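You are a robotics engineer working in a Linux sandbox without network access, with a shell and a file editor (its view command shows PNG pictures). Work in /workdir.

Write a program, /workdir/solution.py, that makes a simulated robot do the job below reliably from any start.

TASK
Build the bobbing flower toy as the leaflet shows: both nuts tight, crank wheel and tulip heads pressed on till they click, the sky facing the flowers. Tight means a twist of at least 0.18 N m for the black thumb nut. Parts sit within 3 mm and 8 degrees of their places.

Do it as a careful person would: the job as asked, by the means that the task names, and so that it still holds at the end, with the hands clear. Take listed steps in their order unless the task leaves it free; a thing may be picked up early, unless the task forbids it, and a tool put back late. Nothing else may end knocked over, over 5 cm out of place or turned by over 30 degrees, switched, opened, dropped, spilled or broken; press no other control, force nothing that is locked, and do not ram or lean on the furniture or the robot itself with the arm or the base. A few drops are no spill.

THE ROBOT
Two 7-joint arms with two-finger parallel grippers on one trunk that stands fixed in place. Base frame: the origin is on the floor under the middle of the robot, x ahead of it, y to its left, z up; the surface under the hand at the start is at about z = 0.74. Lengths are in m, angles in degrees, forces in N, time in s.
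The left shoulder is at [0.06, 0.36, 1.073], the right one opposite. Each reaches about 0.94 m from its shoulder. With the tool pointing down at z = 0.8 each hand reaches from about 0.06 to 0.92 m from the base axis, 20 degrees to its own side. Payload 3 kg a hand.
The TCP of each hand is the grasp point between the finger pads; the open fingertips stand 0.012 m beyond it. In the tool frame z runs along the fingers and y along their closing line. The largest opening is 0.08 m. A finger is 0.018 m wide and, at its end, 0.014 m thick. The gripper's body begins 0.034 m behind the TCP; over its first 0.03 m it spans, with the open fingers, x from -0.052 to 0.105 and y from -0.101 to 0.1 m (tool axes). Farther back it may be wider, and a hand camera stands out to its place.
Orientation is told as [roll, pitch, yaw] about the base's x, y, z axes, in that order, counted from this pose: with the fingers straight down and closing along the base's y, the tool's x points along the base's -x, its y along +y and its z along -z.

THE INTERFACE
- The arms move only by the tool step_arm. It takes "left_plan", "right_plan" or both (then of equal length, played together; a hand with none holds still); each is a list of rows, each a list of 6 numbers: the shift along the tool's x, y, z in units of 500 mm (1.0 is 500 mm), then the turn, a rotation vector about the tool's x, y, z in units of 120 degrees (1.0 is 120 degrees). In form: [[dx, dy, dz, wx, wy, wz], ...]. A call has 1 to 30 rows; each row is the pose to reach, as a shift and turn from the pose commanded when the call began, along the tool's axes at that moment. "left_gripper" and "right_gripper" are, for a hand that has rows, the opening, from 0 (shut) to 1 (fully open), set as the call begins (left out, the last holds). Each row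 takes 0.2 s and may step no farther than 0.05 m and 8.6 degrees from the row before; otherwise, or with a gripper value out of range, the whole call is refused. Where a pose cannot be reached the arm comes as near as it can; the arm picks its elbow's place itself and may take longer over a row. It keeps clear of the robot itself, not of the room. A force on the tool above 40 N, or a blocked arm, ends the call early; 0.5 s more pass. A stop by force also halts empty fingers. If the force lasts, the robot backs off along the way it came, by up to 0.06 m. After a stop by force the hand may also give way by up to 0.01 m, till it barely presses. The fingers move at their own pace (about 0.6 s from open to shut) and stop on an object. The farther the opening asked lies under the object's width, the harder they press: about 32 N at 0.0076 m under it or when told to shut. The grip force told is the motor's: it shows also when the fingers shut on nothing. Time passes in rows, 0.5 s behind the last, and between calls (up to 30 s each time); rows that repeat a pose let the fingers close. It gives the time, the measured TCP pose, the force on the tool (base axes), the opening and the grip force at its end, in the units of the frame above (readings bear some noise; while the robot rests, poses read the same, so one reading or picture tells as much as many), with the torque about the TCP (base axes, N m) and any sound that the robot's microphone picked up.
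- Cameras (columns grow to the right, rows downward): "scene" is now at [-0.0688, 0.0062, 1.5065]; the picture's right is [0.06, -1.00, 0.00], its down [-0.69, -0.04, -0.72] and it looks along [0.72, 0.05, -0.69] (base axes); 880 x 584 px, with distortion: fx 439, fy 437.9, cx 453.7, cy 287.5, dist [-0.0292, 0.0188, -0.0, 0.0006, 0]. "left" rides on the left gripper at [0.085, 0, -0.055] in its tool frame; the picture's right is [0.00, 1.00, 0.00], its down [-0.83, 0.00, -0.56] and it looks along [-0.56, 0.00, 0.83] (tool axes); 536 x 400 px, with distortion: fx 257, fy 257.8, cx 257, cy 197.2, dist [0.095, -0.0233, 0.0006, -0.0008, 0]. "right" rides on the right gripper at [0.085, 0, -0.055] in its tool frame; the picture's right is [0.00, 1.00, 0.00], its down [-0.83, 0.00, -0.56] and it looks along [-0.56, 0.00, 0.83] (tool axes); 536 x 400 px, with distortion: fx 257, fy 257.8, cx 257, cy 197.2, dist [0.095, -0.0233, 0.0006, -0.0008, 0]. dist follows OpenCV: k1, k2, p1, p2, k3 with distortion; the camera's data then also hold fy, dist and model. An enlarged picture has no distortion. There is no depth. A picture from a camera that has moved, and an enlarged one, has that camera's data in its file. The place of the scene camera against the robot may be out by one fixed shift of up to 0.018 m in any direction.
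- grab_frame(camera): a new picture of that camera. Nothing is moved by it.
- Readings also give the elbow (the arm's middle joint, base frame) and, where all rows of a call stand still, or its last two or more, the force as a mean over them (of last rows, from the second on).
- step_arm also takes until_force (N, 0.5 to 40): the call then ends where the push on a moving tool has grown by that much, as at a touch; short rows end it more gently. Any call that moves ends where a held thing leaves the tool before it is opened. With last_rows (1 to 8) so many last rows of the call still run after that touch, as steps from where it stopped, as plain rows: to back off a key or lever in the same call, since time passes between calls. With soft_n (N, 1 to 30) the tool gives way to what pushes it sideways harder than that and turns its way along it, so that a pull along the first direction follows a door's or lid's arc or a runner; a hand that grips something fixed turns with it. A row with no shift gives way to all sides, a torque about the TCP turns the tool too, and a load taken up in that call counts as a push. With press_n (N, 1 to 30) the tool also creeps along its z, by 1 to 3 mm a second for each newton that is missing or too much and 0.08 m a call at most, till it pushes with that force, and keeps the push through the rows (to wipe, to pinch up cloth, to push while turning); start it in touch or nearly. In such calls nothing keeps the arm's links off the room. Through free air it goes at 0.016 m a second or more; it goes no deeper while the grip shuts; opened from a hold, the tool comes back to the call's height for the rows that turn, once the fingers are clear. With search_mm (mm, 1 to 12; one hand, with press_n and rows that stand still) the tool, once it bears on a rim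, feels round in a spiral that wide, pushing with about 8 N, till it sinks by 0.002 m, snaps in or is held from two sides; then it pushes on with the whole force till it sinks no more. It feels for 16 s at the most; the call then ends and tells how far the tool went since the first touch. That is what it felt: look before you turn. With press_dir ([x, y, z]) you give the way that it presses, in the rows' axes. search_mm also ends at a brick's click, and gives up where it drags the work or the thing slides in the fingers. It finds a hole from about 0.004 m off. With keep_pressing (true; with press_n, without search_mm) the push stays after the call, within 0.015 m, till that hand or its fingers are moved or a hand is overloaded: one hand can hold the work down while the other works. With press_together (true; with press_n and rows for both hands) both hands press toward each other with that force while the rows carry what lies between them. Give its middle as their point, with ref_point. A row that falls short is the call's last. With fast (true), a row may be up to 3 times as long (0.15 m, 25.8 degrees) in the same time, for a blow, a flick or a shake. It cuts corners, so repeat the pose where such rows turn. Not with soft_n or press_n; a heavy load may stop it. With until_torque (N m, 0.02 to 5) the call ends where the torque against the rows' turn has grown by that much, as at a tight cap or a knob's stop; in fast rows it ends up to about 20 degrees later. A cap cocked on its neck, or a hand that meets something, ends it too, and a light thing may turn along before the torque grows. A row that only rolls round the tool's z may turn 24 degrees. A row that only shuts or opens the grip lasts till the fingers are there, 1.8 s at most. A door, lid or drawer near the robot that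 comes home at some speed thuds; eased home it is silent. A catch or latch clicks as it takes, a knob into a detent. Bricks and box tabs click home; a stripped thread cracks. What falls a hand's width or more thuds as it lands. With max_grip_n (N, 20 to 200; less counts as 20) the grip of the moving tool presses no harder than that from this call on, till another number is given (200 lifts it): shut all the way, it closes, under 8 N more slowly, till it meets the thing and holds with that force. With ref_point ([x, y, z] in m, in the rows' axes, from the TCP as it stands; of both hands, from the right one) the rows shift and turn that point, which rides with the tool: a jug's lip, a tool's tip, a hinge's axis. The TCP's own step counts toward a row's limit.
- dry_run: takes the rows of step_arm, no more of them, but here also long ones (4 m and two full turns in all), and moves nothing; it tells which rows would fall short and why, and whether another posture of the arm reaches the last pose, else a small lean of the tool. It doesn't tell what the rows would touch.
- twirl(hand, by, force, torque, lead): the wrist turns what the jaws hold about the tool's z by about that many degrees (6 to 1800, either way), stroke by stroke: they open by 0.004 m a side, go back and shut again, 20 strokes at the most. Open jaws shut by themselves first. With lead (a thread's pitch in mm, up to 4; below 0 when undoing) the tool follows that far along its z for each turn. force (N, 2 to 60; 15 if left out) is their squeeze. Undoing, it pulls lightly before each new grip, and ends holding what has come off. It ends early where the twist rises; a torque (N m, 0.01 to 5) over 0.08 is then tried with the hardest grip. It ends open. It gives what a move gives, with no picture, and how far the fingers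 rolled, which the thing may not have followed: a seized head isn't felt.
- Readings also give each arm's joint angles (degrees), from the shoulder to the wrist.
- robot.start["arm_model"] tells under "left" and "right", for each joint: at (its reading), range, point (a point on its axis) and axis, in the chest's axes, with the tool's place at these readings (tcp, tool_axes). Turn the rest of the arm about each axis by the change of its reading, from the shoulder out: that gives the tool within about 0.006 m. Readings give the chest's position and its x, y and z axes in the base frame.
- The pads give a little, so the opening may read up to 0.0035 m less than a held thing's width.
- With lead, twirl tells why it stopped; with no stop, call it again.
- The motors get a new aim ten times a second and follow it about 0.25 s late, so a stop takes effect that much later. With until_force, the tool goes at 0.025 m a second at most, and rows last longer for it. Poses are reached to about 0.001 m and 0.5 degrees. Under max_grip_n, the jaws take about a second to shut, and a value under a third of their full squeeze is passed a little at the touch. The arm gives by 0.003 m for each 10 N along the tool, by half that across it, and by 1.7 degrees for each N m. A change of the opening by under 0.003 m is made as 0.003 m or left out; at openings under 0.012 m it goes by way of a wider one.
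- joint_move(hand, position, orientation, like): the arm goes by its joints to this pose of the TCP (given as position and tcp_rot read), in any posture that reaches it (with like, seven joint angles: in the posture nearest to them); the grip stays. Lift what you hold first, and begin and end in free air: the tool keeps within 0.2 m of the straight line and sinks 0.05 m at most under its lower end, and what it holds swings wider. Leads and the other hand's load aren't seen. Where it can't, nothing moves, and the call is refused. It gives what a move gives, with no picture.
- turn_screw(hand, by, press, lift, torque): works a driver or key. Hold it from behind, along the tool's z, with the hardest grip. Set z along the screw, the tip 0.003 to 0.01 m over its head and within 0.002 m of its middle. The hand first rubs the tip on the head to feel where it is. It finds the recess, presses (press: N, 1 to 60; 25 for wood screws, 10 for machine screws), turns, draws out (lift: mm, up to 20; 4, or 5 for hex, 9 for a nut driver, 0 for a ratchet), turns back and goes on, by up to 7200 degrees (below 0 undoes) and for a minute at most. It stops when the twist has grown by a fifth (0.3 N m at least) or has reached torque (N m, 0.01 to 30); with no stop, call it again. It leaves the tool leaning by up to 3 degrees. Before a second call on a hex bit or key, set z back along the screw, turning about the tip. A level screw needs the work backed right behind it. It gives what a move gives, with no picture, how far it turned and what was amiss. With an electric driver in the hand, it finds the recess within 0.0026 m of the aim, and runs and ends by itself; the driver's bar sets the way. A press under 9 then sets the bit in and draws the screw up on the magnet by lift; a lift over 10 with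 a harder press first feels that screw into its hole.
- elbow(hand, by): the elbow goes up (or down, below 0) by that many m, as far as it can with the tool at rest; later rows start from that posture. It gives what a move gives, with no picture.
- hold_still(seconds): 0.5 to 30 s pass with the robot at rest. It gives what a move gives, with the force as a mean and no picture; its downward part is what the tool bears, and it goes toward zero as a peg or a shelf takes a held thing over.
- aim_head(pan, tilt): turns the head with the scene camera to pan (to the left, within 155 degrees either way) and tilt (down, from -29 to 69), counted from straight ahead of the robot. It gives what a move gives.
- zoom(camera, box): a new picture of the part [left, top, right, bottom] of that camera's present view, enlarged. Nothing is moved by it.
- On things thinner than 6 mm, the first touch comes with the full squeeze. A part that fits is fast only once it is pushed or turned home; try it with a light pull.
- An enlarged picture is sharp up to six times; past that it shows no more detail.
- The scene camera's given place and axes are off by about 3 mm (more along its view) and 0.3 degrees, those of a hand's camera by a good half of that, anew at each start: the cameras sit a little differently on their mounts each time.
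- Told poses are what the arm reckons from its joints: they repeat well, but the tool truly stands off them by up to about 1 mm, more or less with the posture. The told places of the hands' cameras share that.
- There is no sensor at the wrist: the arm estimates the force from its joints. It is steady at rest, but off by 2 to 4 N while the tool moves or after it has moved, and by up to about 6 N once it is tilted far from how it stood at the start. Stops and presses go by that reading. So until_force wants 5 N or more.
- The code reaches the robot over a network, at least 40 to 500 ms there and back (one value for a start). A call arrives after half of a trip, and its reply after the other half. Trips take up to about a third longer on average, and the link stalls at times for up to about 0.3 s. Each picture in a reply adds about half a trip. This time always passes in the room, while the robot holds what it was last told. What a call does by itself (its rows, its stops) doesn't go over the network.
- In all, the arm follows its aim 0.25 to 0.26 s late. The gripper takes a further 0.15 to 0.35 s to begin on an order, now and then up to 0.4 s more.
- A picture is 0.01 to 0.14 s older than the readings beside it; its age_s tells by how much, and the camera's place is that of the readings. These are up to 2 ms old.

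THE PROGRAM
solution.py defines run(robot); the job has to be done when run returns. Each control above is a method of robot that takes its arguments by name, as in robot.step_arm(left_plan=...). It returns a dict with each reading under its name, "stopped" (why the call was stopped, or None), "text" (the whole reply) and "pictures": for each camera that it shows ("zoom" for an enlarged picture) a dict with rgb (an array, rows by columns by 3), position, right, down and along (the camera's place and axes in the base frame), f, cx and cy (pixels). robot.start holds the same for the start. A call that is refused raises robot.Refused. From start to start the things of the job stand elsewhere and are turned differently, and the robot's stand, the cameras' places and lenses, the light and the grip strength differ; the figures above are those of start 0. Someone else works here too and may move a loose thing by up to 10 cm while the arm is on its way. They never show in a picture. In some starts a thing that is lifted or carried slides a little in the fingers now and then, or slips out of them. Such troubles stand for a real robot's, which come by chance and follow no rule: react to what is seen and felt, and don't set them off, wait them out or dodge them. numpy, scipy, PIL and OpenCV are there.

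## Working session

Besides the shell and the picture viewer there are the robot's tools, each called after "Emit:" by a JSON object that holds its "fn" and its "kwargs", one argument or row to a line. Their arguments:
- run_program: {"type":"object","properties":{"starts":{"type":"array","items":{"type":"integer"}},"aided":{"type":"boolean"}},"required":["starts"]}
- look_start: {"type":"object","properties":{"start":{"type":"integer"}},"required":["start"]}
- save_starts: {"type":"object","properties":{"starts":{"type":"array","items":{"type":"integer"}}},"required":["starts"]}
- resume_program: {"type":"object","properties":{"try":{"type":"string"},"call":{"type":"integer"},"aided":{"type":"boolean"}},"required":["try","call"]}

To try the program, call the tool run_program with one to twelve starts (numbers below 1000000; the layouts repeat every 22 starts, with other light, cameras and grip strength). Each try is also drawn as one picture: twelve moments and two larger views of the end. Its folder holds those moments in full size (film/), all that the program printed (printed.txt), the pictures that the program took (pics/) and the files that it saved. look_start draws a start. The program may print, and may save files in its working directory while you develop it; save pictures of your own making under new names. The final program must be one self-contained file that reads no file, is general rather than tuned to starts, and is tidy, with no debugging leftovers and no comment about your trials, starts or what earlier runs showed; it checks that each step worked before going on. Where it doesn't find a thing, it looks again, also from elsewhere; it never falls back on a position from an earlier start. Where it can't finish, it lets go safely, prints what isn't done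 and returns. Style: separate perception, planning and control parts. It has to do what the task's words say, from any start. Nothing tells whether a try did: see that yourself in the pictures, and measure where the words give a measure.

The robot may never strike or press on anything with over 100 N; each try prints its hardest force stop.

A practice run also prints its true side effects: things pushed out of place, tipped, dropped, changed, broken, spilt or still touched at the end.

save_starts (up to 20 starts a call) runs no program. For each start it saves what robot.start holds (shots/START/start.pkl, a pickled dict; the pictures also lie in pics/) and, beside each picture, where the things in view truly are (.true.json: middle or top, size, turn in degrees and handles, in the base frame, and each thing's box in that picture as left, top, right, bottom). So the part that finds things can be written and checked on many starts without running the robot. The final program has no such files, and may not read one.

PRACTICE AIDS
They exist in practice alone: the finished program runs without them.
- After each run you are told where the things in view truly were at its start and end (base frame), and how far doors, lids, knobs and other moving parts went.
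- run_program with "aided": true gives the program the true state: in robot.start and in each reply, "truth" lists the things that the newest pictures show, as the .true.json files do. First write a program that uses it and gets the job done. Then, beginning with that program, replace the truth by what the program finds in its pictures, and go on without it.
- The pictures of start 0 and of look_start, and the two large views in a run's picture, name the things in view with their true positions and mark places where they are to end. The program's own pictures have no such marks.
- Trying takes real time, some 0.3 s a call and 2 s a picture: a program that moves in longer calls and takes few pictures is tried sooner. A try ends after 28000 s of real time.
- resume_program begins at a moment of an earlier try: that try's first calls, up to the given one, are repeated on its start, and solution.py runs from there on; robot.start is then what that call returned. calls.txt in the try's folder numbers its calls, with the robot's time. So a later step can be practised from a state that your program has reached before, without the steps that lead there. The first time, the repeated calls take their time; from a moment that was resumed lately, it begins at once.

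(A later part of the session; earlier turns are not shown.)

```bash
cd /workdir; cat src/50_planning.py
```

```text
# ======================================================================================================
# Planning
# ======================================================================================================

DOWN = np.diag([-1.0, 1.0, -1.0, 1.0])
HANDS = ("left", "right")
SHOULDERS = {"left": np.array([0.06, 0.36, 1.073]), "right": np.array([0.06, -0.36, 1.073])}
MIDDLE_ROLL = {"left": -45.0, "right": 45.0}
WRIST_BACK, WRIST_OFFSET, LONGEST_STRETCH, WIDEST_ROLL = 0.207, 0.088, 0.708, 150.0
EYE = np.array([0.085, 0.0, -0.055])
EYE_AXES = np.array([[0.0, 1.0, 0.0], [-0.8261, 0.0, -0.5635], [-0.5635, 0.0, 0.8261]])
WIDE_OPEN = 0.08
LEAST_GAP = 0.0015


def tool_pose(position, yaw=0.0, lean=0.0):
    """The tool turned by yaw from straight down, with its fingers leaning out toward that heading."""
    return shift(position) @ turn(Z, yaw) @ turn(Y, -lean) @ DOWN


def toward_shoulder(side, tools):
    """The way from the last joint's head to the shoulder, in the tools' axes."""
    way = SHOULDERS[side] - tools[..., :3, 3] + WRIST_BACK * tools[..., :3, 2]
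    return np.einsum("...i,...ij->...j", way, tools[..., :3, :3])


def posture(side, tools):
    """How far the arm is stretched (m), its last joint is rolled from mid-range and its wrist is bent (degrees)."""
    x, y, z = np.moveaxis(toward_shoulder(side, tools), -1, 0)
    return (np.hypot(np.hypot(x, y) - WRIST_OFFSET, z), wrap(np.degrees(np.arctan2(y, x)) - MIDDLE_ROLL[side]),
            np.degrees(np.arctan2(np.hypot(x, y), -z)))


def strain(side, tools, widest_roll=WIDEST_ROLL):
    """What it costs the arm to stand at these tool poses; infinite where it can't."""
    stretch, roll, bend = posture(side, tools)
    lean = np.degrees(np.arccos(np.clip(-tools[..., 2, 2], -1, 1)))
    cost = (lean / 40) ** 2 + (np.maximum(stretch - 0.67, 0) / 0.03) ** 2 + (np.maximum(abs(roll) - 100, 0) / 40) ** 2
    able = (0.3 < stretch) & (stretch < LONGEST_STRETCH) & (abs(roll) < widest_roll) & (bend > 22) & (bend < 135)
    return np.where(able & (lean < 80), cost, np.inf)


def within_reach(side, T):
    """The pose drawn toward the shoulder as far as the arm's length asks."""
    for _ in range(3):
        excess = max(posture(side, T)[0] - LONGEST_STRETCH + 0.001, 0)
        T = shift(unit((SHOULDERS[side] - at(T)) * (1, 1, 0)) * excess) @ T
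    return T


def arm_rods(side, T):
    """The wrist and the forearm as rods: (one end, other end, radius)."""
    offset = T[:3, :3] @ unit(toward_shoulder(side, T) * (1, 1, 0))
    wrist = at(T) - WRIST_BACK * T[:3, 2] + WRIST_OFFSET * offset
    axle = 0.05 * np.cross(T[:3, 2], offset)
    return [(wrist - axle, wrist + axle, 0.056), (wrist, wrist + 0.3 * unit(SHOULDERS[side] + 0.15 * Z - wrist), 0.058)]


def finger_boxes(opening):
    one = FINGER_BOXES + (0, opening / 2, 0)
    return np.vstack([one, np.sort(one * (1, -1, 1), axis=1)])


def lowest(boxes, poses):
    """The height over the table of the boxes' lowest corner, at each pose."""
    up = poses[..., 2, :3]
    return (up @ boxes.mean(axis=1).T - abs(up) @ (boxes[:, 1] - boxes[:, 0]).T / 2).min(axis=-1) + poses[..., 2, 3] - TABLE


def arm_cloud(side, T, berth=0.02):
    """Points on a skin that lies at some distance around an arm."""
    parts = [apply(T, grid(*[steps(a - berth, b + berth, 0.016) for a, b in box.T]))
             for box in np.vstack([HAND_BOXES, finger_boxes(WIDE_OPEN)[[0, 5]]])]
    ball = unit(grid(*[(-1, -0.4, 0.4, 1)] * 3))
    parts += [a + s * (b - a) + (radius + berth) * ball for a, b, radius in arm_rods(side, T) for s in steps(0, 1, 0.1)]
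    return np.vstack(parts)


class Space:
    """What an arm has to keep clear of, as points."""

    FAR = 0.03

    def __init__(self, clouds):
        points = np.vstack(clouds)
        self.points = points[np.argsort(points[:, 2])].astype(np.float32)
        self.heights = self.points[:, 2].copy()

    def above(self, z):
        return self.points[np.searchsorted(self.heights, np.float32(z - self.FAR)):]

    def gap(self, boxes, T):
        """The distance between the points and the boxes at that pose, up to FAR."""
        to_local, boxes = inverse(T).astype(np.float32), boxes.astype(np.float32)
        local = to_local[:3, :3] @ self.above(TABLE + lowest(boxes, T)).T + to_local[:3, 3:]
        for axis in (2, 0, 1):
            low, high = boxes[:, 0, axis].min() - self.FAR, boxes[:, 1, axis].max() + self.FAR
            local = local[:, (local[axis] > low) & (local[axis] < high)]
        outside = np.maximum(np.maximum(boxes[:, 0, :, None] - local, local - boxes[:, 1, :, None]), 0)
        return float(np.sqrt((outside ** 2).sum(axis=1).min(initial=self.FAR ** 2)))

    def body_gap(self, side, T):
        """The same for hand, wrist and forearm, with the table counted in."""
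        gap = min(self.gap(HAND_BOXES, T), lowest(HAND_BOXES, T))
        for a, b, radius in arm_rods(side, T):
            bottom = min(a[2], b[2]) - radius
            points = self.above(bottom) - a
            beside = points - np.outer(np.clip(points @ (b - a) / ((b - a) @ (b - a)), 0, 1), b - a)
            gap = min(gap, np.sqrt((beside ** 2).sum(axis=1).min(initial=1)) - radius, bottom - TABLE)
        return gap

    def hand_gap(self, side, T, opening):
        return min(self.body_gap(side, T), self.gap(finger_boxes(opening), T))


def tightness(gap):
    return np.inf if gap < LEAST_GAP else (max(0.008 - gap, 0) / 0.004) ** 2


# ---- Paths

def swing_and_yaw(T):
    swing = turn_onto(-Z, T[:3, 2])
    return turn_vector(swing), heading((inverse(swing) @ T @ DOWN)[:3, 0])


def righted(T, share):
    """The tool with that share of its lean taken back."""
    swing = swing_and_yaw(T)[0]
    return turn_about(at(T), turn(swing, -share * norm(swing))) @ T


def glide(side, start, goal, step, step_turn=7.5):
    """Poses along a straight line to the goal, yawing the way round that the wrist's range allows."""
    (swing0, yaw0), (swing1, yaw1) = swing_and_yaw(start), swing_and_yaw(goal)
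    swept = wrap(heading(at(goal) - SHOULDERS[side]) - heading(at(start) - SHOULDERS[side]))
    about = posture(side, goal)[1] - posture(side, start)[1] + swept
    yawed = about + wrap(yaw1 - yaw0 - about)
    count = int(np.ceil(max(norm(at(goal) - at(start)) / step, (abs(yawed) + norm(swing1 - swing0)) / step_turn, 1)))
    poses = []
    for s in np.arange(1, count + 1) / count:
        swing = swing0 + s * (swing1 - swing0)
        poses.append(shift(at(start) + s * (at(goal) - at(start))) @ turn(swing, norm(swing))
                     @ turn(Z, yaw0 + s * yawed) @ DOWN)
    return poses


def route(side, start, goal, space, opening, load=None):
    """A low, clear way to the goal in three stretches: up, across and down. None if there is none."""
    def gap(T):
        held = space.gap(load.shape.boxes, T @ load.local) if load else Space.FAR
        return min(space.hand_gap(side, T, opening), held)

    def stretch(a, b):
        return [within_reach(side, T) for T in glide(side, a, b, 0.03)]

    def narrowest(poses, needed):
        least = Space.FAR
        for T in poses:
            least = min(least, gap(T))
            if least < needed:
                break
        return least

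    best, best_gap = None, 0.004
    least_up, least_down = (min(0.7 * gap(T), 0.008) for T in (start, goal))
    for righting, back, rise in itertools.product((0, 0.5), (0, 0.06, 0.15), (0, 0.025, 0.05, 0.08, 0.12, 0.16, 0.21, 0.27)):
        top = max(start[2, 3], goal[2, 3]) + rise
        first, last = (within_reach(side, shift(-back, 0, top - T[2, 3]) @ righted(T, righting)) for T in (start, goal))
        up, across, down = stretch(start, first), stretch(first, last), stretch(last, goal)
        if top > 1.25 or np.isinf(strain(side, np.array(across), WIDEST_ROLL + 10)).any():
            continue
        width = narrowest(across, best_gap)
        if width > best_gap and narrowest(up, least_up) >= least_up and narrowest(down, least_down) >= least_down:
            best, best_gap = (up, across, down), width
            if width > 0.02:
                break
    return best


# ---- Grips

class Station:
    """A pose of a part, and the straight way and its length by which the part leaves or comes to it.

    Square: the fingers have to point along that way. Short: how far the part has yet to drop from there.
    Spares: by how much the open fingers may stand wider than the part."""

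    def __init__(self, pose, way=Z, length=0.015, cost=0.0, square=False, short=0.0, spares=(0.022, 0.013, 0.007)):
        self.pose, self.way, self.length, self.cost = pose, way, length, cost
        self.square, self.short, self.spares = square, short, spares


def first_station(thing):
    """Where a thing is taken. The sky leans back in its rack, and the closing fingers tip it forward."""
    if thing.kind is SKY and isinstance(thing.parent, Thing):
        righted = thing.parent.pose @ SKY_RIGHTED
        return Station(righted, righted[:3, 2], 0.03, spares=(0.06,))
    return Station(thing.pose, length=0.035 if thing.parent else 0.015)


class Grip:
    """How one hand stands at a part at a station, how wide it opens there and how it backs away when empty."""

    def __init__(self, side, tool, width, station, space, own):
        self.side, self.tool, self.width, self.station = side, tool, width, station
        self.opening, self.back, self.cost = None, None, np.inf
        carried = [shift(station.way * station.length * part) @ tool for part in (0.33, 0.67, 1)]
        body = min(space.body_gap(side, tool), own.gap(HAND_BOXES, tool))
        if body < LEAST_GAP or np.isinf(strain(side, carried[-1])):
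            return
        fingers = {}
        for spare in station.spares:
            opening = min(width + spare, WIDE_OPEN)
            boxes = finger_boxes(opening)
            if lowest(boxes, tool) > 0.001:
                fingers[opening] = min(space.gap(boxes, tool), own.gap(boxes, tool) + 0.001)
        if not fingers or max(fingers.values()) < LEAST_GAP:
            return
        self.opening = max(fingers, key=fingers.get)
        gap = min(body, fingers[self.opening], *(space.hand_gap(side, T, width) for T in carried))
        for way in (-tool[:3, 2], unit(Z - tool[:3, 2]), Z):
            poses = [shift(way * length) @ tool for length in (0.012, 0.025, 0.04, 0.055)]
            if gap >= LEAST_GAP and np.isfinite(strain(side, poses[-1])):
                cost = tightness(min(gap, *(min(space.hand_gap(side, T, self.opening), own.gap(HAND_BOXES, T),
                                                own.gap(finger_boxes(self.opening), T) + 0.001) for T in poses)))
                if cost < self.cost - 0.2:
                    self.cost, self.back = cost, way * 0.055
                if cost < tightness(gap) + 0.2:
                    break


def grasps(holds):
    """Tool poses in a part's frame all round each hold's closing line, with their widths and costs."""
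    poses, widths, costs = [], [], []
    for point, line, width, cost, *only in holds:
        way = only[0] if only else np.cross(unit(np.cross(line, Z if abs(line[2]) < 0.9 else X)), line)
        frame = at_mm(*point)
        frame[:3, :3] = np.column_stack([np.cross(line, way), line, way])
        around = [frame @ T @ flip for T in spins(Y, 360 if only else 15) for flip in spins(Z, 180)]
        poses, widths, costs = poses + around, widths + [width * MM] * len(around), costs + [cost] * len(around)
    return np.array(poses), np.array(widths), np.array(costs)


def plan_carries(kind, start, goals, stops, space, count, holding=None, hands=HANDS):
    """The cheapest chain of so many carries from the start to one of the goals, as pairs of grips; or None.

    Between two carries the part rests at one of the stops. A part that is in a hand already comes with
    holding: (side, tool pose in the part's frame, width). Clearances are checked only for the chain in the lead."""
    if count > 1 and not stops:
        return None
    poses, widths, costs = grasps(kind.holds)
    if holding:
        poses, widths, costs = np.vstack([poses, [holding[1]]]), np.append(widths, holding[2]), np.append(costs, 0)
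    stations = [start, *goals, *(stops if count > 1 else ())]
    table = np.empty((len(stations), len(HANDS), len(poses), len(kind.twins)), np.float32)
    for index, station in enumerate(stations):
        tools = station.pose @ kind.twins[None] @ poses[:, None]
        able = (lowest(finger_boxes(0.02), tools) > 0.001) & (lowest(HAND_BOXES, tools) > LEAST_GAP)
        if station.square:
            able &= -tools[..., :3, 2] @ station.way > np.cos(np.radians(5))
        for hand, side in enumerate(HANDS):
            table[index, hand] = np.where(able & (side in hands), strain(side, tools), np.inf) + costs[:, None] / 2 + station.cost
    grips = {}
    if holding:
        table[0], table[1:, 1 - HANDS.index(holding[0]), -1] = np.inf, np.inf
        table[0, HANDS.index(holding[0]), -1, 0] = 0
        grips[0, HANDS.index(holding[0]), len(poses) - 1, 0] = None
    cheapest = table.min(axis=-1).reshape(len(stations), -1)
    ends = np.arange(1, 1 + len(goals))
    layers = [np.array([0])] + [np.arange(1 + len(goals), len(stations))] * (count - 1) + [ends]
    own = {}
    for _ in range(1500):
        chain = cheapest_chain(cheapest, layers)
        if chain is None:
            return None
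        entries = [(index, *divmod(column, len(poses))) for index, column in chain]
        entries = [(*entry, int(table[entry].argmin())) for entry in entries]
        unchecked = [entry for entry in entries if entry not in grips]
        if not unchecked:
            return [(grips[a], grips[b]) for a, b in zip(entries[::2], entries[1::2])]
        for index, hand, grasp, twin in unchecked:
            station = stations[index]
            if index not in own:
                own[index] = Space([apply(station.pose, kind.shape.cloud)])
            grip = Grip(HANDS[hand], station.pose @ kind.twins[twin] @ poses[grasp], widths[grasp], station, space, own[index])
            grips[index, hand, grasp, twin] = grip
            table[index, hand, grasp, twin] += grip.cost
            cheapest[index, hand * len(poses) + grasp] = table[index, hand, grasp].min()
    return None


def cheapest_chain(costs, layers):
    """Through one station of each layer, keeping a grasp (column) from each to the next: [(station, column), ...]."""
    total, trail = np.zeros(1), []
    for here, there in zip(layers, layers[1:]):
        taken = total[:, None] + costs[here]
        brought = taken.min(axis=0) + costs[there]
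        trail.append((here[taken.argmin(axis=0)], there, brought.argmin(axis=1)))
        total = brought.min(axis=1)
    if not np.isfinite(total).any():
        return None
    station, chain = layers[-1][total.argmin()], []
    for origins, there, columns in reversed(trail):
        column = int(columns[np.flatnonzero(there == station)[0]])
        chain = [(int(origins[column]), column), (int(station), column)] + chain
        station = origins[column]
    return chain


def resting_places(kind, space, count=2):
    """Stations on free spots of the table where a part can be put down to be taken anew."""
    spots = grid(steps(0.56, 0.76, 0.02), steps(-0.4, 0.4, 0.02))
    room = cKDTree(space.points[space.heights < TABLE + 0.2][::3, :2]).query(spots)[0] - kind.shape.radius
    costs = (np.maximum(0.05 - room, 0) / 0.025) ** 2 + np.hypot(spots[:, 0] - 0.58, spots[:, 1]) * 6
    costs[(room < 0.006) | (spots[:, 0] - kind.shape.radius < 0.51)] = np.inf
    stations = []
    for _ in range(count):
        k = costs.argmin()
        if np.isfinite(costs[k]):
            stations += [Station(shift(*spots[k], 0) @ turn(Z, yaw) @ T, cost=costs[k] / 2)
                         for T, period in kind.rests[:kind.steady] for yaw in range(0, period, 45)]
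            costs[np.linalg.norm(spots - spots[k], axis=1) < 0.1] = np.inf
    return stations


# ---- Sliding things within reach

def nudged(T, ahead, aside, yaw):
    """Poses on the table within these ranges of a pose: along x, along y, and turned either way."""
    return np.array([shift(x, y, 0) @ turn_about(at(T), turn(Z, angle)) @ T
                     for x, y, angle in grid(steps(*ahead, 0.005), steps(*aside, 0.01), steps(-yaw, yaw, 3))])


def room_around(shape, T, spots):
    """How far the nearest of the spots lies outside a thing's footprint; below 0 if one lies within."""
    outside = abs((spots - T[:2, 3]) @ T[:2, :2]) - shape.boxes[0, 1, :2]
    return (np.linalg.norm(np.maximum(outside, 0), axis=1) + np.minimum(outside.max(axis=1), 0)).min()


def shadow(points, height, step):
    return np.unique(np.round(points[points[:, 2] < TABLE + height, :2] / step), axis=0) * step


def overreach(side, poses, tools, easy=0.665):
    """A cost for each of the poses, by how far the arm must stretch to the nearest of the tool poses given in it."""
    return (np.maximum(posture(side, poses[:, None] @ np.array(tools))[0].min(axis=1) - easy, 0) / 0.012) ** 2


def roomy_pose(shape, start, poses, costs, space):
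    """The cheapest of the poses to which a thing can slide without touching anything; room around it counts too."""
    taken = shadow(space.points, 0.1, 0.003)

    def room(T):
        return room_around(shape, T, taken)

    best, least, needed = start, np.inf, min(room(start) - 0.001, 0.006)
    for k in np.argsort(costs):
        if costs[k] >= least:
            break
        cost = costs[k] + (max(0.015 - room(poses[k]), 0) / 0.006) ** 2
        if cost < least and all(room(between(start, poses[k], share)) > needed for share in steps(0.2, 1, 0.2)):
            best, least = poses[k], cost
    return best


def building_site(base, space):
    """A free pose for the toy at which each hand reaches its stud from straight above."""
    poses = nudged(base, (-0.12, 0.02), (-0.06, 0.06), 24)
    costs = np.linalg.norm(poses[:, :2, 3] - base[:2, 3], axis=1) * 5 + (poses[:, 0, 0] / 0.25) ** 2
    for side, stud in zip(HANDS, STUDS):
        costs += overreach(side, poses, [at_mm(*stud, 135) @ DOWN], 0.66)
    return roomy_pose(BASE.shape, base, poses, costs, space)


def giving_way(rack, home, space):
    """A pose for a rack, hardly off its home, that leaves the most room behind it."""
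    poses = nudged(home, (-0.04, 0), (-0.01, 0.01), 15)
    costs = np.array([apply(T, rack.shape.corners)[:, 0].max() / 0.004 + abs(T[1, 3] - home[1, 3]) / 0.01 for T in poses])
    return roomy_pose(rack.shape, rack.pose, poses, costs, space)


SKY_GRASPS = [at_mm(-84, 0, 145) @ turn(Y, -tilt) @ DOWN for tilt in (45, 60, 75)]
FENCE_GRASP = grasps([picket_hold(1, 27, 45)])[0][0]


def swung_in(rack, home, space):
    """Where the sky's rack gets when it is pulled by the fence's left end till the left hand reaches the sky."""
    angles = steps(0, 21, 1.5)
    poses = np.array([rack.pose @ turn_about((0.115, 0, 0), turn(Z, angle)) for angle in angles])
    costs = overreach("left", poses @ SKY_RIGHTED, SKY_GRASPS, 0.685) * 4 + angles / 10
    costs[[norm(at(T) - at(home)) > 0.043 or norm(turn_vector(inverse(home) @ T)) > 25 for T in poses]] = np.inf
    return roomy_pose(rack.shape, rack.pose, poses, costs, space)


def finishing_site(base, fence, space):
    """A free pose for the toy that leaves the left hand room to take the fence, and has both slots in its reach."""
    poses = nudged(base, (-0.04, 0.04), (-0.14, 0.02), 18)
    needed = shadow(arm_cloud("left", fence @ FENCE_GRASP, 0), 0.16, 0.012)
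    costs = np.array([(max(-room_around(BASE.shape, T, needed), 0) / 0.012) ** 2 + 5 * norm(at(T) - at(base)) for T in poses])
    costs += overreach("left", poses @ FENCE_SLOT, [FENCE_GRASP], 0.675) + overreach("left", poses @ SKY_SLOT, SKY_GRASPS)
    return roomy_pose(BASE.shape, base, poses, costs + (poses[:, 0, 0] / 0.25) ** 2, space)


# ---- Points of view

def visible_outline(eye, target, shapes, others):
    """For each of the placed shapes, how many of its outline's points near the target can be seen from the eye."""
    along = unit(target - eye)
    right = unit(np.cross(along, Z))
    camera = Camera(eye, [right, np.cross(along, right), along], norm(target - eye) / 0.0012, (40, 40), (80, 80))
    return [len(Outline(camera, *placed, [p for p in shapes if p is not placed] + others, 400).points) for placed in shapes]


def view_worth(eye, target, first_eye, shapes, others):
    """What a second picture from that eye adds to one from the first."""
    crossing = np.sin(np.radians(angle_between(target - eye, target - first_eye))) if first_eye is not None else 1
    return crossing * np.prod(np.minimum(visible_outline(eye, target, shapes, others), 80) / 80) ** (1 / len(shapes))


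def lookouts(side, target, first_eye, shapes, others, space):
    """Clear tool poses from which a hand's camera sees the target well, the best first, with their worth."""
    options = []
    for yaw, dip, distance in grid(range(-165, 180, 15), (18, 30, 45), (0.27, 0.34, 0.42)):
        T = tool_pose((0, 0, 0), yaw, 36 - dip)
        sight = apply(turn(Z, yaw) @ turn(Y, dip), X)
        T = shift(target - distance * sight - apply(T, EYE)) @ T
        crossing = np.sin(np.radians(angle_between(sight, target - first_eye))) if first_eye is not None else 1
        options.append((crossing, (1.2 - distance) / (1 + 0.2 * float(strain(side, T))), T))
    found = []
    for crossing, ease, T in sorted(options, key=lambda option: -option[0] * option[1]):
        if len(found) == 24 or crossing * ease <= max([0] + [worth for worth, _ in found]):
            break
        if space.hand_gap(side, T, WIDE_OPEN) > 0.02:
            found.append((ease * view_worth(apply(T, EYE), target, first_eye, shapes, others), T))
    return sorted(found, key=lambda option: -option[0])
```

```bash
cd /workdir; cat src/60_control.py src/80_steps.py; cat dev/dbg.py dev/t3.py dev/build.py tools/log.sh
```

```text
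# ======================================================================================================
# Control
# ======================================================================================================

class Mishap(Exception):
    """Something didn't go as planned; the step may be tried again."""


class Sensor:
    """What is known of one camera."""

    def __init__(self, picture):
        self.told = Camera(picture["position"], [picture["right"], picture["down"], picture["along"]], picture["f"],
                           (picture["cx"], picture["cy"]), np.shape(picture["rgb"])[1::-1])
        self.error, self.palette = np.zeros(3), None


class Arm:
    """One arm with its gripper. A held thing is its load; while it works at close quarters, it is engaged in a grip."""

    STILL_ROWS = 3

    def __init__(self, rig, side):
        self.rig, self.side, self.load, self.load_width, self.engaged = rig, side, None, 0.0, None

    @property
    def pose(self):
        T = shift(self.rig.readings[self.side + "_position"])
        T[:3, :3] = Rotation.from_euler("xyz", self.rig.readings[self.side + "_tcp_rot"], degrees=True).as_matrix()
        return T @ DOWN

    @property
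    def opening(self):
        return self.rig.readings[self.side + "_opening"]

    @property
    def force(self):
        return np.array(self.rig.readings[self.side + "_contact_force"])

    @property
    def other(self):
        return self.rig.arms[HANDS[1 - HANDS.index(self.side)]]

    @property
    def fingers(self):
        return [(FINGER, self.pose @ T @ shift(0, self.opening / 2, 0)) for T in spins(Z, 180)]

    def run(self, poses, opening=None, **options):
        """Runs through the poses. False if a touch that was asked for ended that early."""
        poses = list(poses)
        if opening is not None:
            options[self.side + "_gripper"] = float(np.clip(opening / WIDE_OPEN, 0, 1))
        while poses:
            back = inverse(self.pose)
            rows = [np.append(at(back @ T) / 0.5, turn_vector(back @ T) / 120) for T in poses[:30]]
            count = max(1, next((k for k, row in enumerate(rows) if max(norm(row[:3]), norm(row[3:])) > 1), len(rows)))
            reply = self.rig.call("step_arm", **{self.side + "_plan": np.array(rows[:count]).tolist()}, **options)
            stopped = reply["stopped"] or ""
            poses = poses[count:]
            options.pop(self.side + "_gripper", None)
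            if self.load and ("left the tool" in stopped or self.opening < self.load_width / 2):
                name = self.load.kind.name
                self.load.forget()
                self.load = None
                raise Mishap(f"the {name} slipped out of the fingers")
            if "passed its limit" in stopped or (stopped and not {"until_force", "search_mm"} & set(options)):
                raise Mishap(f"the {self.side} arm was stopped: {stopped}")
            if stopped:
                return False
        return True

    def line(self, goal, step=0.012, settle=True, **options):
        """Goes straight to a pose near by."""
        poses = glide(self.side, self.pose, goal, step, 5.0)
        return self.run(poses + poses[-1:] * (self.STILL_ROWS * settle), **options)

    def press(self, way, force, rows=5, **options):
        """Creeps along a way till the tool pushes with that force."""
        self.run([self.pose] * rows, press_n=force, press_dir=(way @ self.pose[:3, :3]).tolist(), **options)

    def twirl(self, by, torque):
        """Turns a nut stroke by stroke, and tells whether the twist has reached that torque."""
        stopped = self.rig.call("twirl", hand=self.side, by=by, torque=torque, lead=PITCH)["stopped"]
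        if stopped and "twist" not in stopped:
            raise Mishap(f"the {self.side} arm was stopped: {stopped}")
        return bool(stopped)

    def set_opening(self, opening, **options):
        self.run([self.pose], opening, **options)

    def grip(self, width, **options):
        """Shuts the fingers, and tells whether they have met something of about that width."""
        self.set_opening(0, **options)
        return width * 0.8 - 0.003 < self.opening < width * 1.1 + 0.002


class Rig:
    """The robot: its arms and its cameras."""

    def __init__(self, robot):
        self.robot, self.readings = robot, robot.start
        self.arms = {side: Arm(self, side) for side in HANDS}
        self.sensors = {name: Sensor(robot.start["pictures"][name]) for name in ("scene", *HANDS)}

    def call(self, tool, **arguments):
        try:
            reply = getattr(self.robot, tool)(**arguments)
        except self.robot.Refused as refusal:
            raise Mishap(f"{tool} was refused: {refusal}") from None
        if "left_position" in reply:
            self.readings = reply
        return reply

    def camera(self, name):
        camera, error = copy.copy(self.sensors[name].told), self.sensors[name].error
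        if name in self.arms:
            T = self.arms[name].pose
            camera.origin, camera.axes = apply(T, EYE + error), EYE_AXES @ T[:3, :3].T
        else:
            camera.origin = camera.origin + error
        return camera

    def look(self, name, points, slack=0.0003):
        """An enlarged picture of these points."""
        camera = self.camera(name)
        picture = self.call("zoom", camera=name, box=camera.box_around(points))["pictures"]["zoom"]
        hands = [placed for arm in self.arms.values() for placed in [(HAND, arm.pose), *arm.fingers]]
        view = View(picture, name, camera, slack, hands, self.sensors[name].palette)
        if view.palette is None:
            pixels = view.project(grid(steps(0.53, 0.95, 0.015), steps(-0.55, 0.55, 0.015), [TABLE]))[0]
            view.palette = self.sensors[name].palette = Palette(view.colours(pixels[view.shows(pixels)][None])[0])
        return view


# Where the toy and the racks are pinched to slide or to steady them.
BY_WALL = [((-115, 0, z), Y, 55.2, cost) for z, cost in ((60, 0), (70, 0.3), (80, 0.6))]
BY_DECK = [((x, 0, z), Y, 55.7, abs(x) / 200) for x in (-118, -105, -60, 0, 60, 105, 118) for z in (98, 102)]
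BY_POSTS = [((x, -12, 34), X, 10, 0) for x in (-82, 82)]
BY_PICKET = [(apply(at_mm(0, -27.3, 8), point * MM) / MM, *rest)
             for point, *rest in (picket_hold(-1, slant, lean) for slant in (27, 33) for lean in (60, 52, 45))]


def leaflet_steps(world):
    """The parts in the leaflet's order, each with its seat. In the toy's frame x runs to the right and y away."""
    base = world.base
    (camshaft,), (deck,), (crank,), (toadstool,), (fence,), (sky,) = map(
        world.of_kind, (CAMSHAFT, DECK, CRANK, TOADSTOOL, FENCE, SKY))
    stems, tulips = ([world.of_kind(kind)[0] for kind in kinds] for kinds in (STEMS, TULIPS))
    for wall, x in zip(world.of_kind(WALL), (-115, 115)):
        yield wall, Seat(base, at_mm(x, 0, 6), 14, [(0, -20, 0), (0, 20, 0)])
    yield camshaft, Seat(base, at_mm(0, 0, 60), 38, [(-115, 0, -5), (115, 0, -5)], spin=15)
    yield deck, Seat(base, at_mm(0, 0, 92), 25, [(*stud, 0) for stud in STUDS])
    for nut, stud in zip(world.of_kind(NUT), STUDS):
        yield nut, Seat(base, at_mm(*stud, 104), 13, square=True, bites=6.3)
    yield crank, Seat(base, at_mm(125, 0, 60), 15.5, way=X, spin=45)
    for k in (2, 0, 1):
        yield stems[k], Seat(deck, at_mm(52 * (k - 1), 0, -11), 37, sinks=12)
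    for k, leaf in zip((2, 0, 1), world.of_kind(LEAF)):
        yield leaf, Seat(stems[k], at_mm(0, 0, STEM_LENGTHS[k] - 44), 44, drops=(0, 10, 20, 28))
    for k in (2, 0, 1):
        yield tulips[k], Seat(stems[k], at_mm(0, 0, STEM_LENGTHS[k] - 14), 14)
    yield fence, Seat(base, FENCE_SLOT, 14, [(-30, 0, 0), (30, 0, 0)], drops=(0, 5))
    yield toadstool, Seat(base, at_mm(-85, -48, 6), 14, drops=(0, 5))
    yield sky, Seat(base, SKY_SLOT, 14, [(-45, 0, 0), (45, 0, 0)], drops=(0, 5))
# ---------------- development hooks (not part of the final program)
import pickle,time,os,sys
np.set_printoptions(suppress=True,linewidth=170,precision=2)
class D: log=None; n=0; pic=0; t0=time.time(); b=None; draw=True; fits=[]
def LOG(*a):
    if D.log is None: D.log=open('log.txt','w')
    D.log.write(f'[{D.n} {time.time()-D.t0:.0f}s] '+' '.join(str(x) for x in a)+'\n'); D.log.flush()
def PS(T): return f"{np.round(at(T)*1000,1)} yaw {swing_and_yaw(T)[1]:.0f} lean {angle_between(T[:3,2],-Z):.0f}>{heading(T[:3,2]):.0f}"
_call=Rig.call
def call(s,tool,**k):
    D.n+=1
    r=_call(s,tool,**k)
    if tool=='zoom': return r
    h=k.get('hand') or ('left' if 'left_plan' in k else 'right'); a=s.arms[h]
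    LOG(' ',tool,h,len(k.get(h+'_plan',[])),{x:(round(y,3) if isinstance(y,float) else y) for x,y in k.items() if 'plan' not in x and x!='hand'},PS(a.pose),'F',a.force.round(1),'o',round(a.opening*1000,1),('STOP '+r['stopped'][:110]) if r.get('stopped') else '',('SOUND '+str(r['sound'])) if r.get('sound') else '')
    extra=[l for l in r['text'].split('\n') if not l.startswith(('left_','right_','time','chest','head'))]
    if extra and (tool!='step_arm' or 'press_n' in k or 'sound' in r['text']): LOG('     TEXT',' | '.join(extra)[:500])
    return r
Rig.call=call
_look=Rig.look
def look(s,name,points,slack=.0003):
    v=_look(s,name,points,slack); v.num=D.n; return v
Rig.look=look
_fit=fit
NAMES={id(k.shape):k.name for k in globals().values() if isinstance(k,Kind)}; NAMES.update({id(k.shape):k.name for k in STEMS+TULIPS})
def fit(guesses,views,others=(),reach=.004):
    r=_fit(guesses,views,others,reach)
    LOG('    fit',[getattr(v,'num',0) for v in views],' | '.join(f"{NAMES.get(id(g.shape),'grp')} s{g.support:.2f} n{g.points} d{np.r_[g.change[:3]*1000,np.degrees(g.change[3:])].round(1)}" for g in guesses),{k:(x*1000).round(1).tolist() for k,x in r.items() if norm(x)>.0003})
    for v in views: v.last=getattr(v,'last',{}); v.last.update({id(g.shape):(g.shape,g.pose,r[v.name],[(h.shape,h.pose) for h in guesses if h is not g]+list(others)) for g in guesses})
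    for v in D.fits:
        if v not in views: draw(v)
    D.fits=list(views)
    return r
def draw(v):
    if not D.draw: return
    im=np.clip(v.rgb*1.25,0,255).astype('u1'); o0=v.origin
    for sh,T,d,others in list(v.last.values())[-3:]:
        v.origin=o0+d; o=Outline(v,sh,T,others+v.hands,120); off,st=o.match(v,.001)
        for p,dd,s in zip(o.pixels,off,st):
            c=(0,255,0) if s>.4 and abs(dd)*np.median(o.depth)/v.focal<.0006 else (255,255,0) if s>.4 else (255,0,255)
            cv2.circle(im,(int(p[0]*16),int(p[1]*16)),14,c,-1,cv2.LINE_AA,4)
    v.origin=o0
    if v.axes[1]@Z>.2: im=np.ascontiguousarray(im[::-1,::-1])
    cv2.putText(im,f'{v.num} {v.name}',(3,14),0,.5,(255,255,0)); os.makedirs('ov',exist_ok=True); cv2.imwrite(f'ov/{v.num:04d}.jpg',im[...,::-1])
def traced(cls,name,show=lambda s,a,r:''):
    f=getattr(cls,name)
    def g(s,*a,**k):
        LOG(name,*[x.kind.name if isinstance(x,Thing) else x.side for x in a if isinstance(x,(Thing,Arm))]); t=time.time()
        try: r=f(s,*a,**k)
        except Mishap as e: LOG('  !!',name,e); raise
        m=show(s,a,r)
        if m: LOG('  ->',name,m,f'{time.time()-t:.1f}s')
        return r
    setattr(cls,name,g)
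def GS(g): return 'held' if g is None else f"{g.side} {PS(g.tool)} open {g.opening*1000:.0f} back {(g.back*1000).round(0)} cost {g.cost:.1f} in-part {(at(inverse(g.station.pose)@g.tool)*1000).round(0)}"
traced(Handler,'plan',lambda s,a,r:'\n      pick '+GS(r[0])+'\n      place '+GS(r[1]))
traced(Handler,'grips_on',lambda s,a,r:'\n      pick '+GS(r[0])+'\n      place '+GS(r[1]))
for n in 'take slide put_down survey calibrate_head withdraw recover approach'.split(): traced(Handler,n)
traced(Handler,'second_eye',lambda s,a,r:r)
for n in 'insert measure check'.split(): traced(Builder,n)
_misfit=Seat.misfit
def misfit(s,t):
    r=_misfit(s,t); LOG('  misfit',t.kind.name,f'out {r[0]*1000:.1f} beside {r[1]*1000:.1f} askew {r[2]:.1f}'); return r
Seat.misfit=misfit
def state_of(b):
    w=b.world; ix={id(t):i for i,t in enumerate(w.things)}
    return dict(n=D.n,things=[(t.local,None if t.parent is None else t.parent.side if isinstance(t.parent,Arm) else ix[id(t.parent)],{k:v for k,v in vars(t).items() if k not in('kind','shape','local','parent')}) for t in w.things],
        sensors={k:(vars(s.told),s.error,s.palette.cloth if s.palette else None) for k,s in b.rig.sensors.items()},widths={h:a.load_width for h,a in b.arms.items()},
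        readings={k:v for k,v in b.rig.readings.items() if k not in('pictures','truth')},extra={k:v for k,v in vars(b).items() if isinstance(v,(int,float,str,np.ndarray))})
def checkpoint(b,tag):
    pickle.dump(state_of(b),open(f'cp_{tag}.pkl','wb')); LOG('=== checkpoint',tag,'call',D.n)
def restore(robot,path):
    S=pickle.load(open(path,'rb')); st=robot.start
    class R: pass
    fake=R(); fake.start=dict(S['readings'],pictures={k:dict(position=v[0]['origin'],right=v[0]['axes'][0],down=v[0]['axes'][1],along=v[0]['axes'][2],f=v[0]['focal'],cx=v[0]['middle'][0],cy=v[0]['middle'][1],rgb=np.zeros((v[0]['size'][1],v[0]['size'][0],3))) for k,v in S['sensors'].items()})
    b=Builder(fake); b.rig.robot=robot; D.n=S['n']; vars(b).update(S['extra'])
    if st and 'left_position' in st: b.rig.readings=st
    for k,(_,e,c) in S['sensors'].items(): b.rig.sensors[k].error=e; b.rig.sensors[k].palette=Palette(np.array([c]))
    for t,(T,p,more) in zip(b.world.things,S['things']):
        t.local=T; t.parent=None if p is None else b.arms[p] if isinstance(p,str) else b.world.things[p]; vars(t).update(more)
        if isinstance(p,str): b.arms[p].load=t; b.arms[p].load_width=S['widths'][p]
    for r in b.world.racks:
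        if not hasattr(r,'home'): r.home=r.pose
    return b
def flush():
    for v in D.fits: draw(v)
def run(robot):
    b=restore(robot,'/workdir/runs/028_start0/cp_steady.pkl'); w=b.world; arm=b.arms['right']
    t,s=list(leaflet_steps(w))[6]
    def shot():
        v=b.rig.look('scene',ball(s.entrance[0],.04)); os.makedirs('ov',exist_ok=True); cv2.imwrite(f'ov/{D.n:04d}.jpg',v.rgb[...,::-1].astype('u1'))
    try:
        home=shift(s.way*-.0205)@arm.pose; LOG('home',PS(home))
        out=lambda:LOG('>>> out',round((at(arm.pose)-at(home))@s.way*1000,1),'left',at(arm.other.pose)*1000,arm.other.force)
        arm.line(home,.0015,until_force=7); out(); shot()
        for f in (10,15,20,25,30):
            arm.press(-s.way,f,rows=8); out(); shot()
    except Mishap as e: print('MISHAP',e)
    finally: flush()
"""usage: build.py [hook]  -> concatenates src/*.py into flower.py (importable) and solution.py (plus a dev hook)"""
import glob,sys
def text(): return ''.join(open(f).read() for f in sorted(glob.glob('/workdir/src/[0-9]*.py')))
if __name__=='__main__':
    t=text(); open('/workdir/dev/flower.py','w').write(t)
    if len(sys.argv)>1:
        for h in sys.argv[1:]:
            if h!='final': t+='\n\n'+open(f'/workdir/dev/{h}.py').read()
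        open('/workdir/solution.py','w').write(t)
#!/bin/bash
# log.sh run from to [grep-v pattern]
f=$(ls -d /workdir/runs/*$1* | tail -1)/log.txt
awk -v a=${2:-0} -v b=${3:-99999} '/^\[/{n=substr($1,2)+0} n>=a && n<=b' $f | grep -v -E "${4:-^$}" | sed -e 's/step_arm //' -e "s/; the commanded.*//" -e 's/stopped in row [0-9]* ([a-z ]*): //' -e 's/the force on the tool changed by as much as was asked/touch/' -e "s/'//g" -e 's/  */ /g' -e 's/ [0-9]*s\]/]/' -e 's/press_dir: \[[^]]*\]//' | cut -c1-${W:-200}
```

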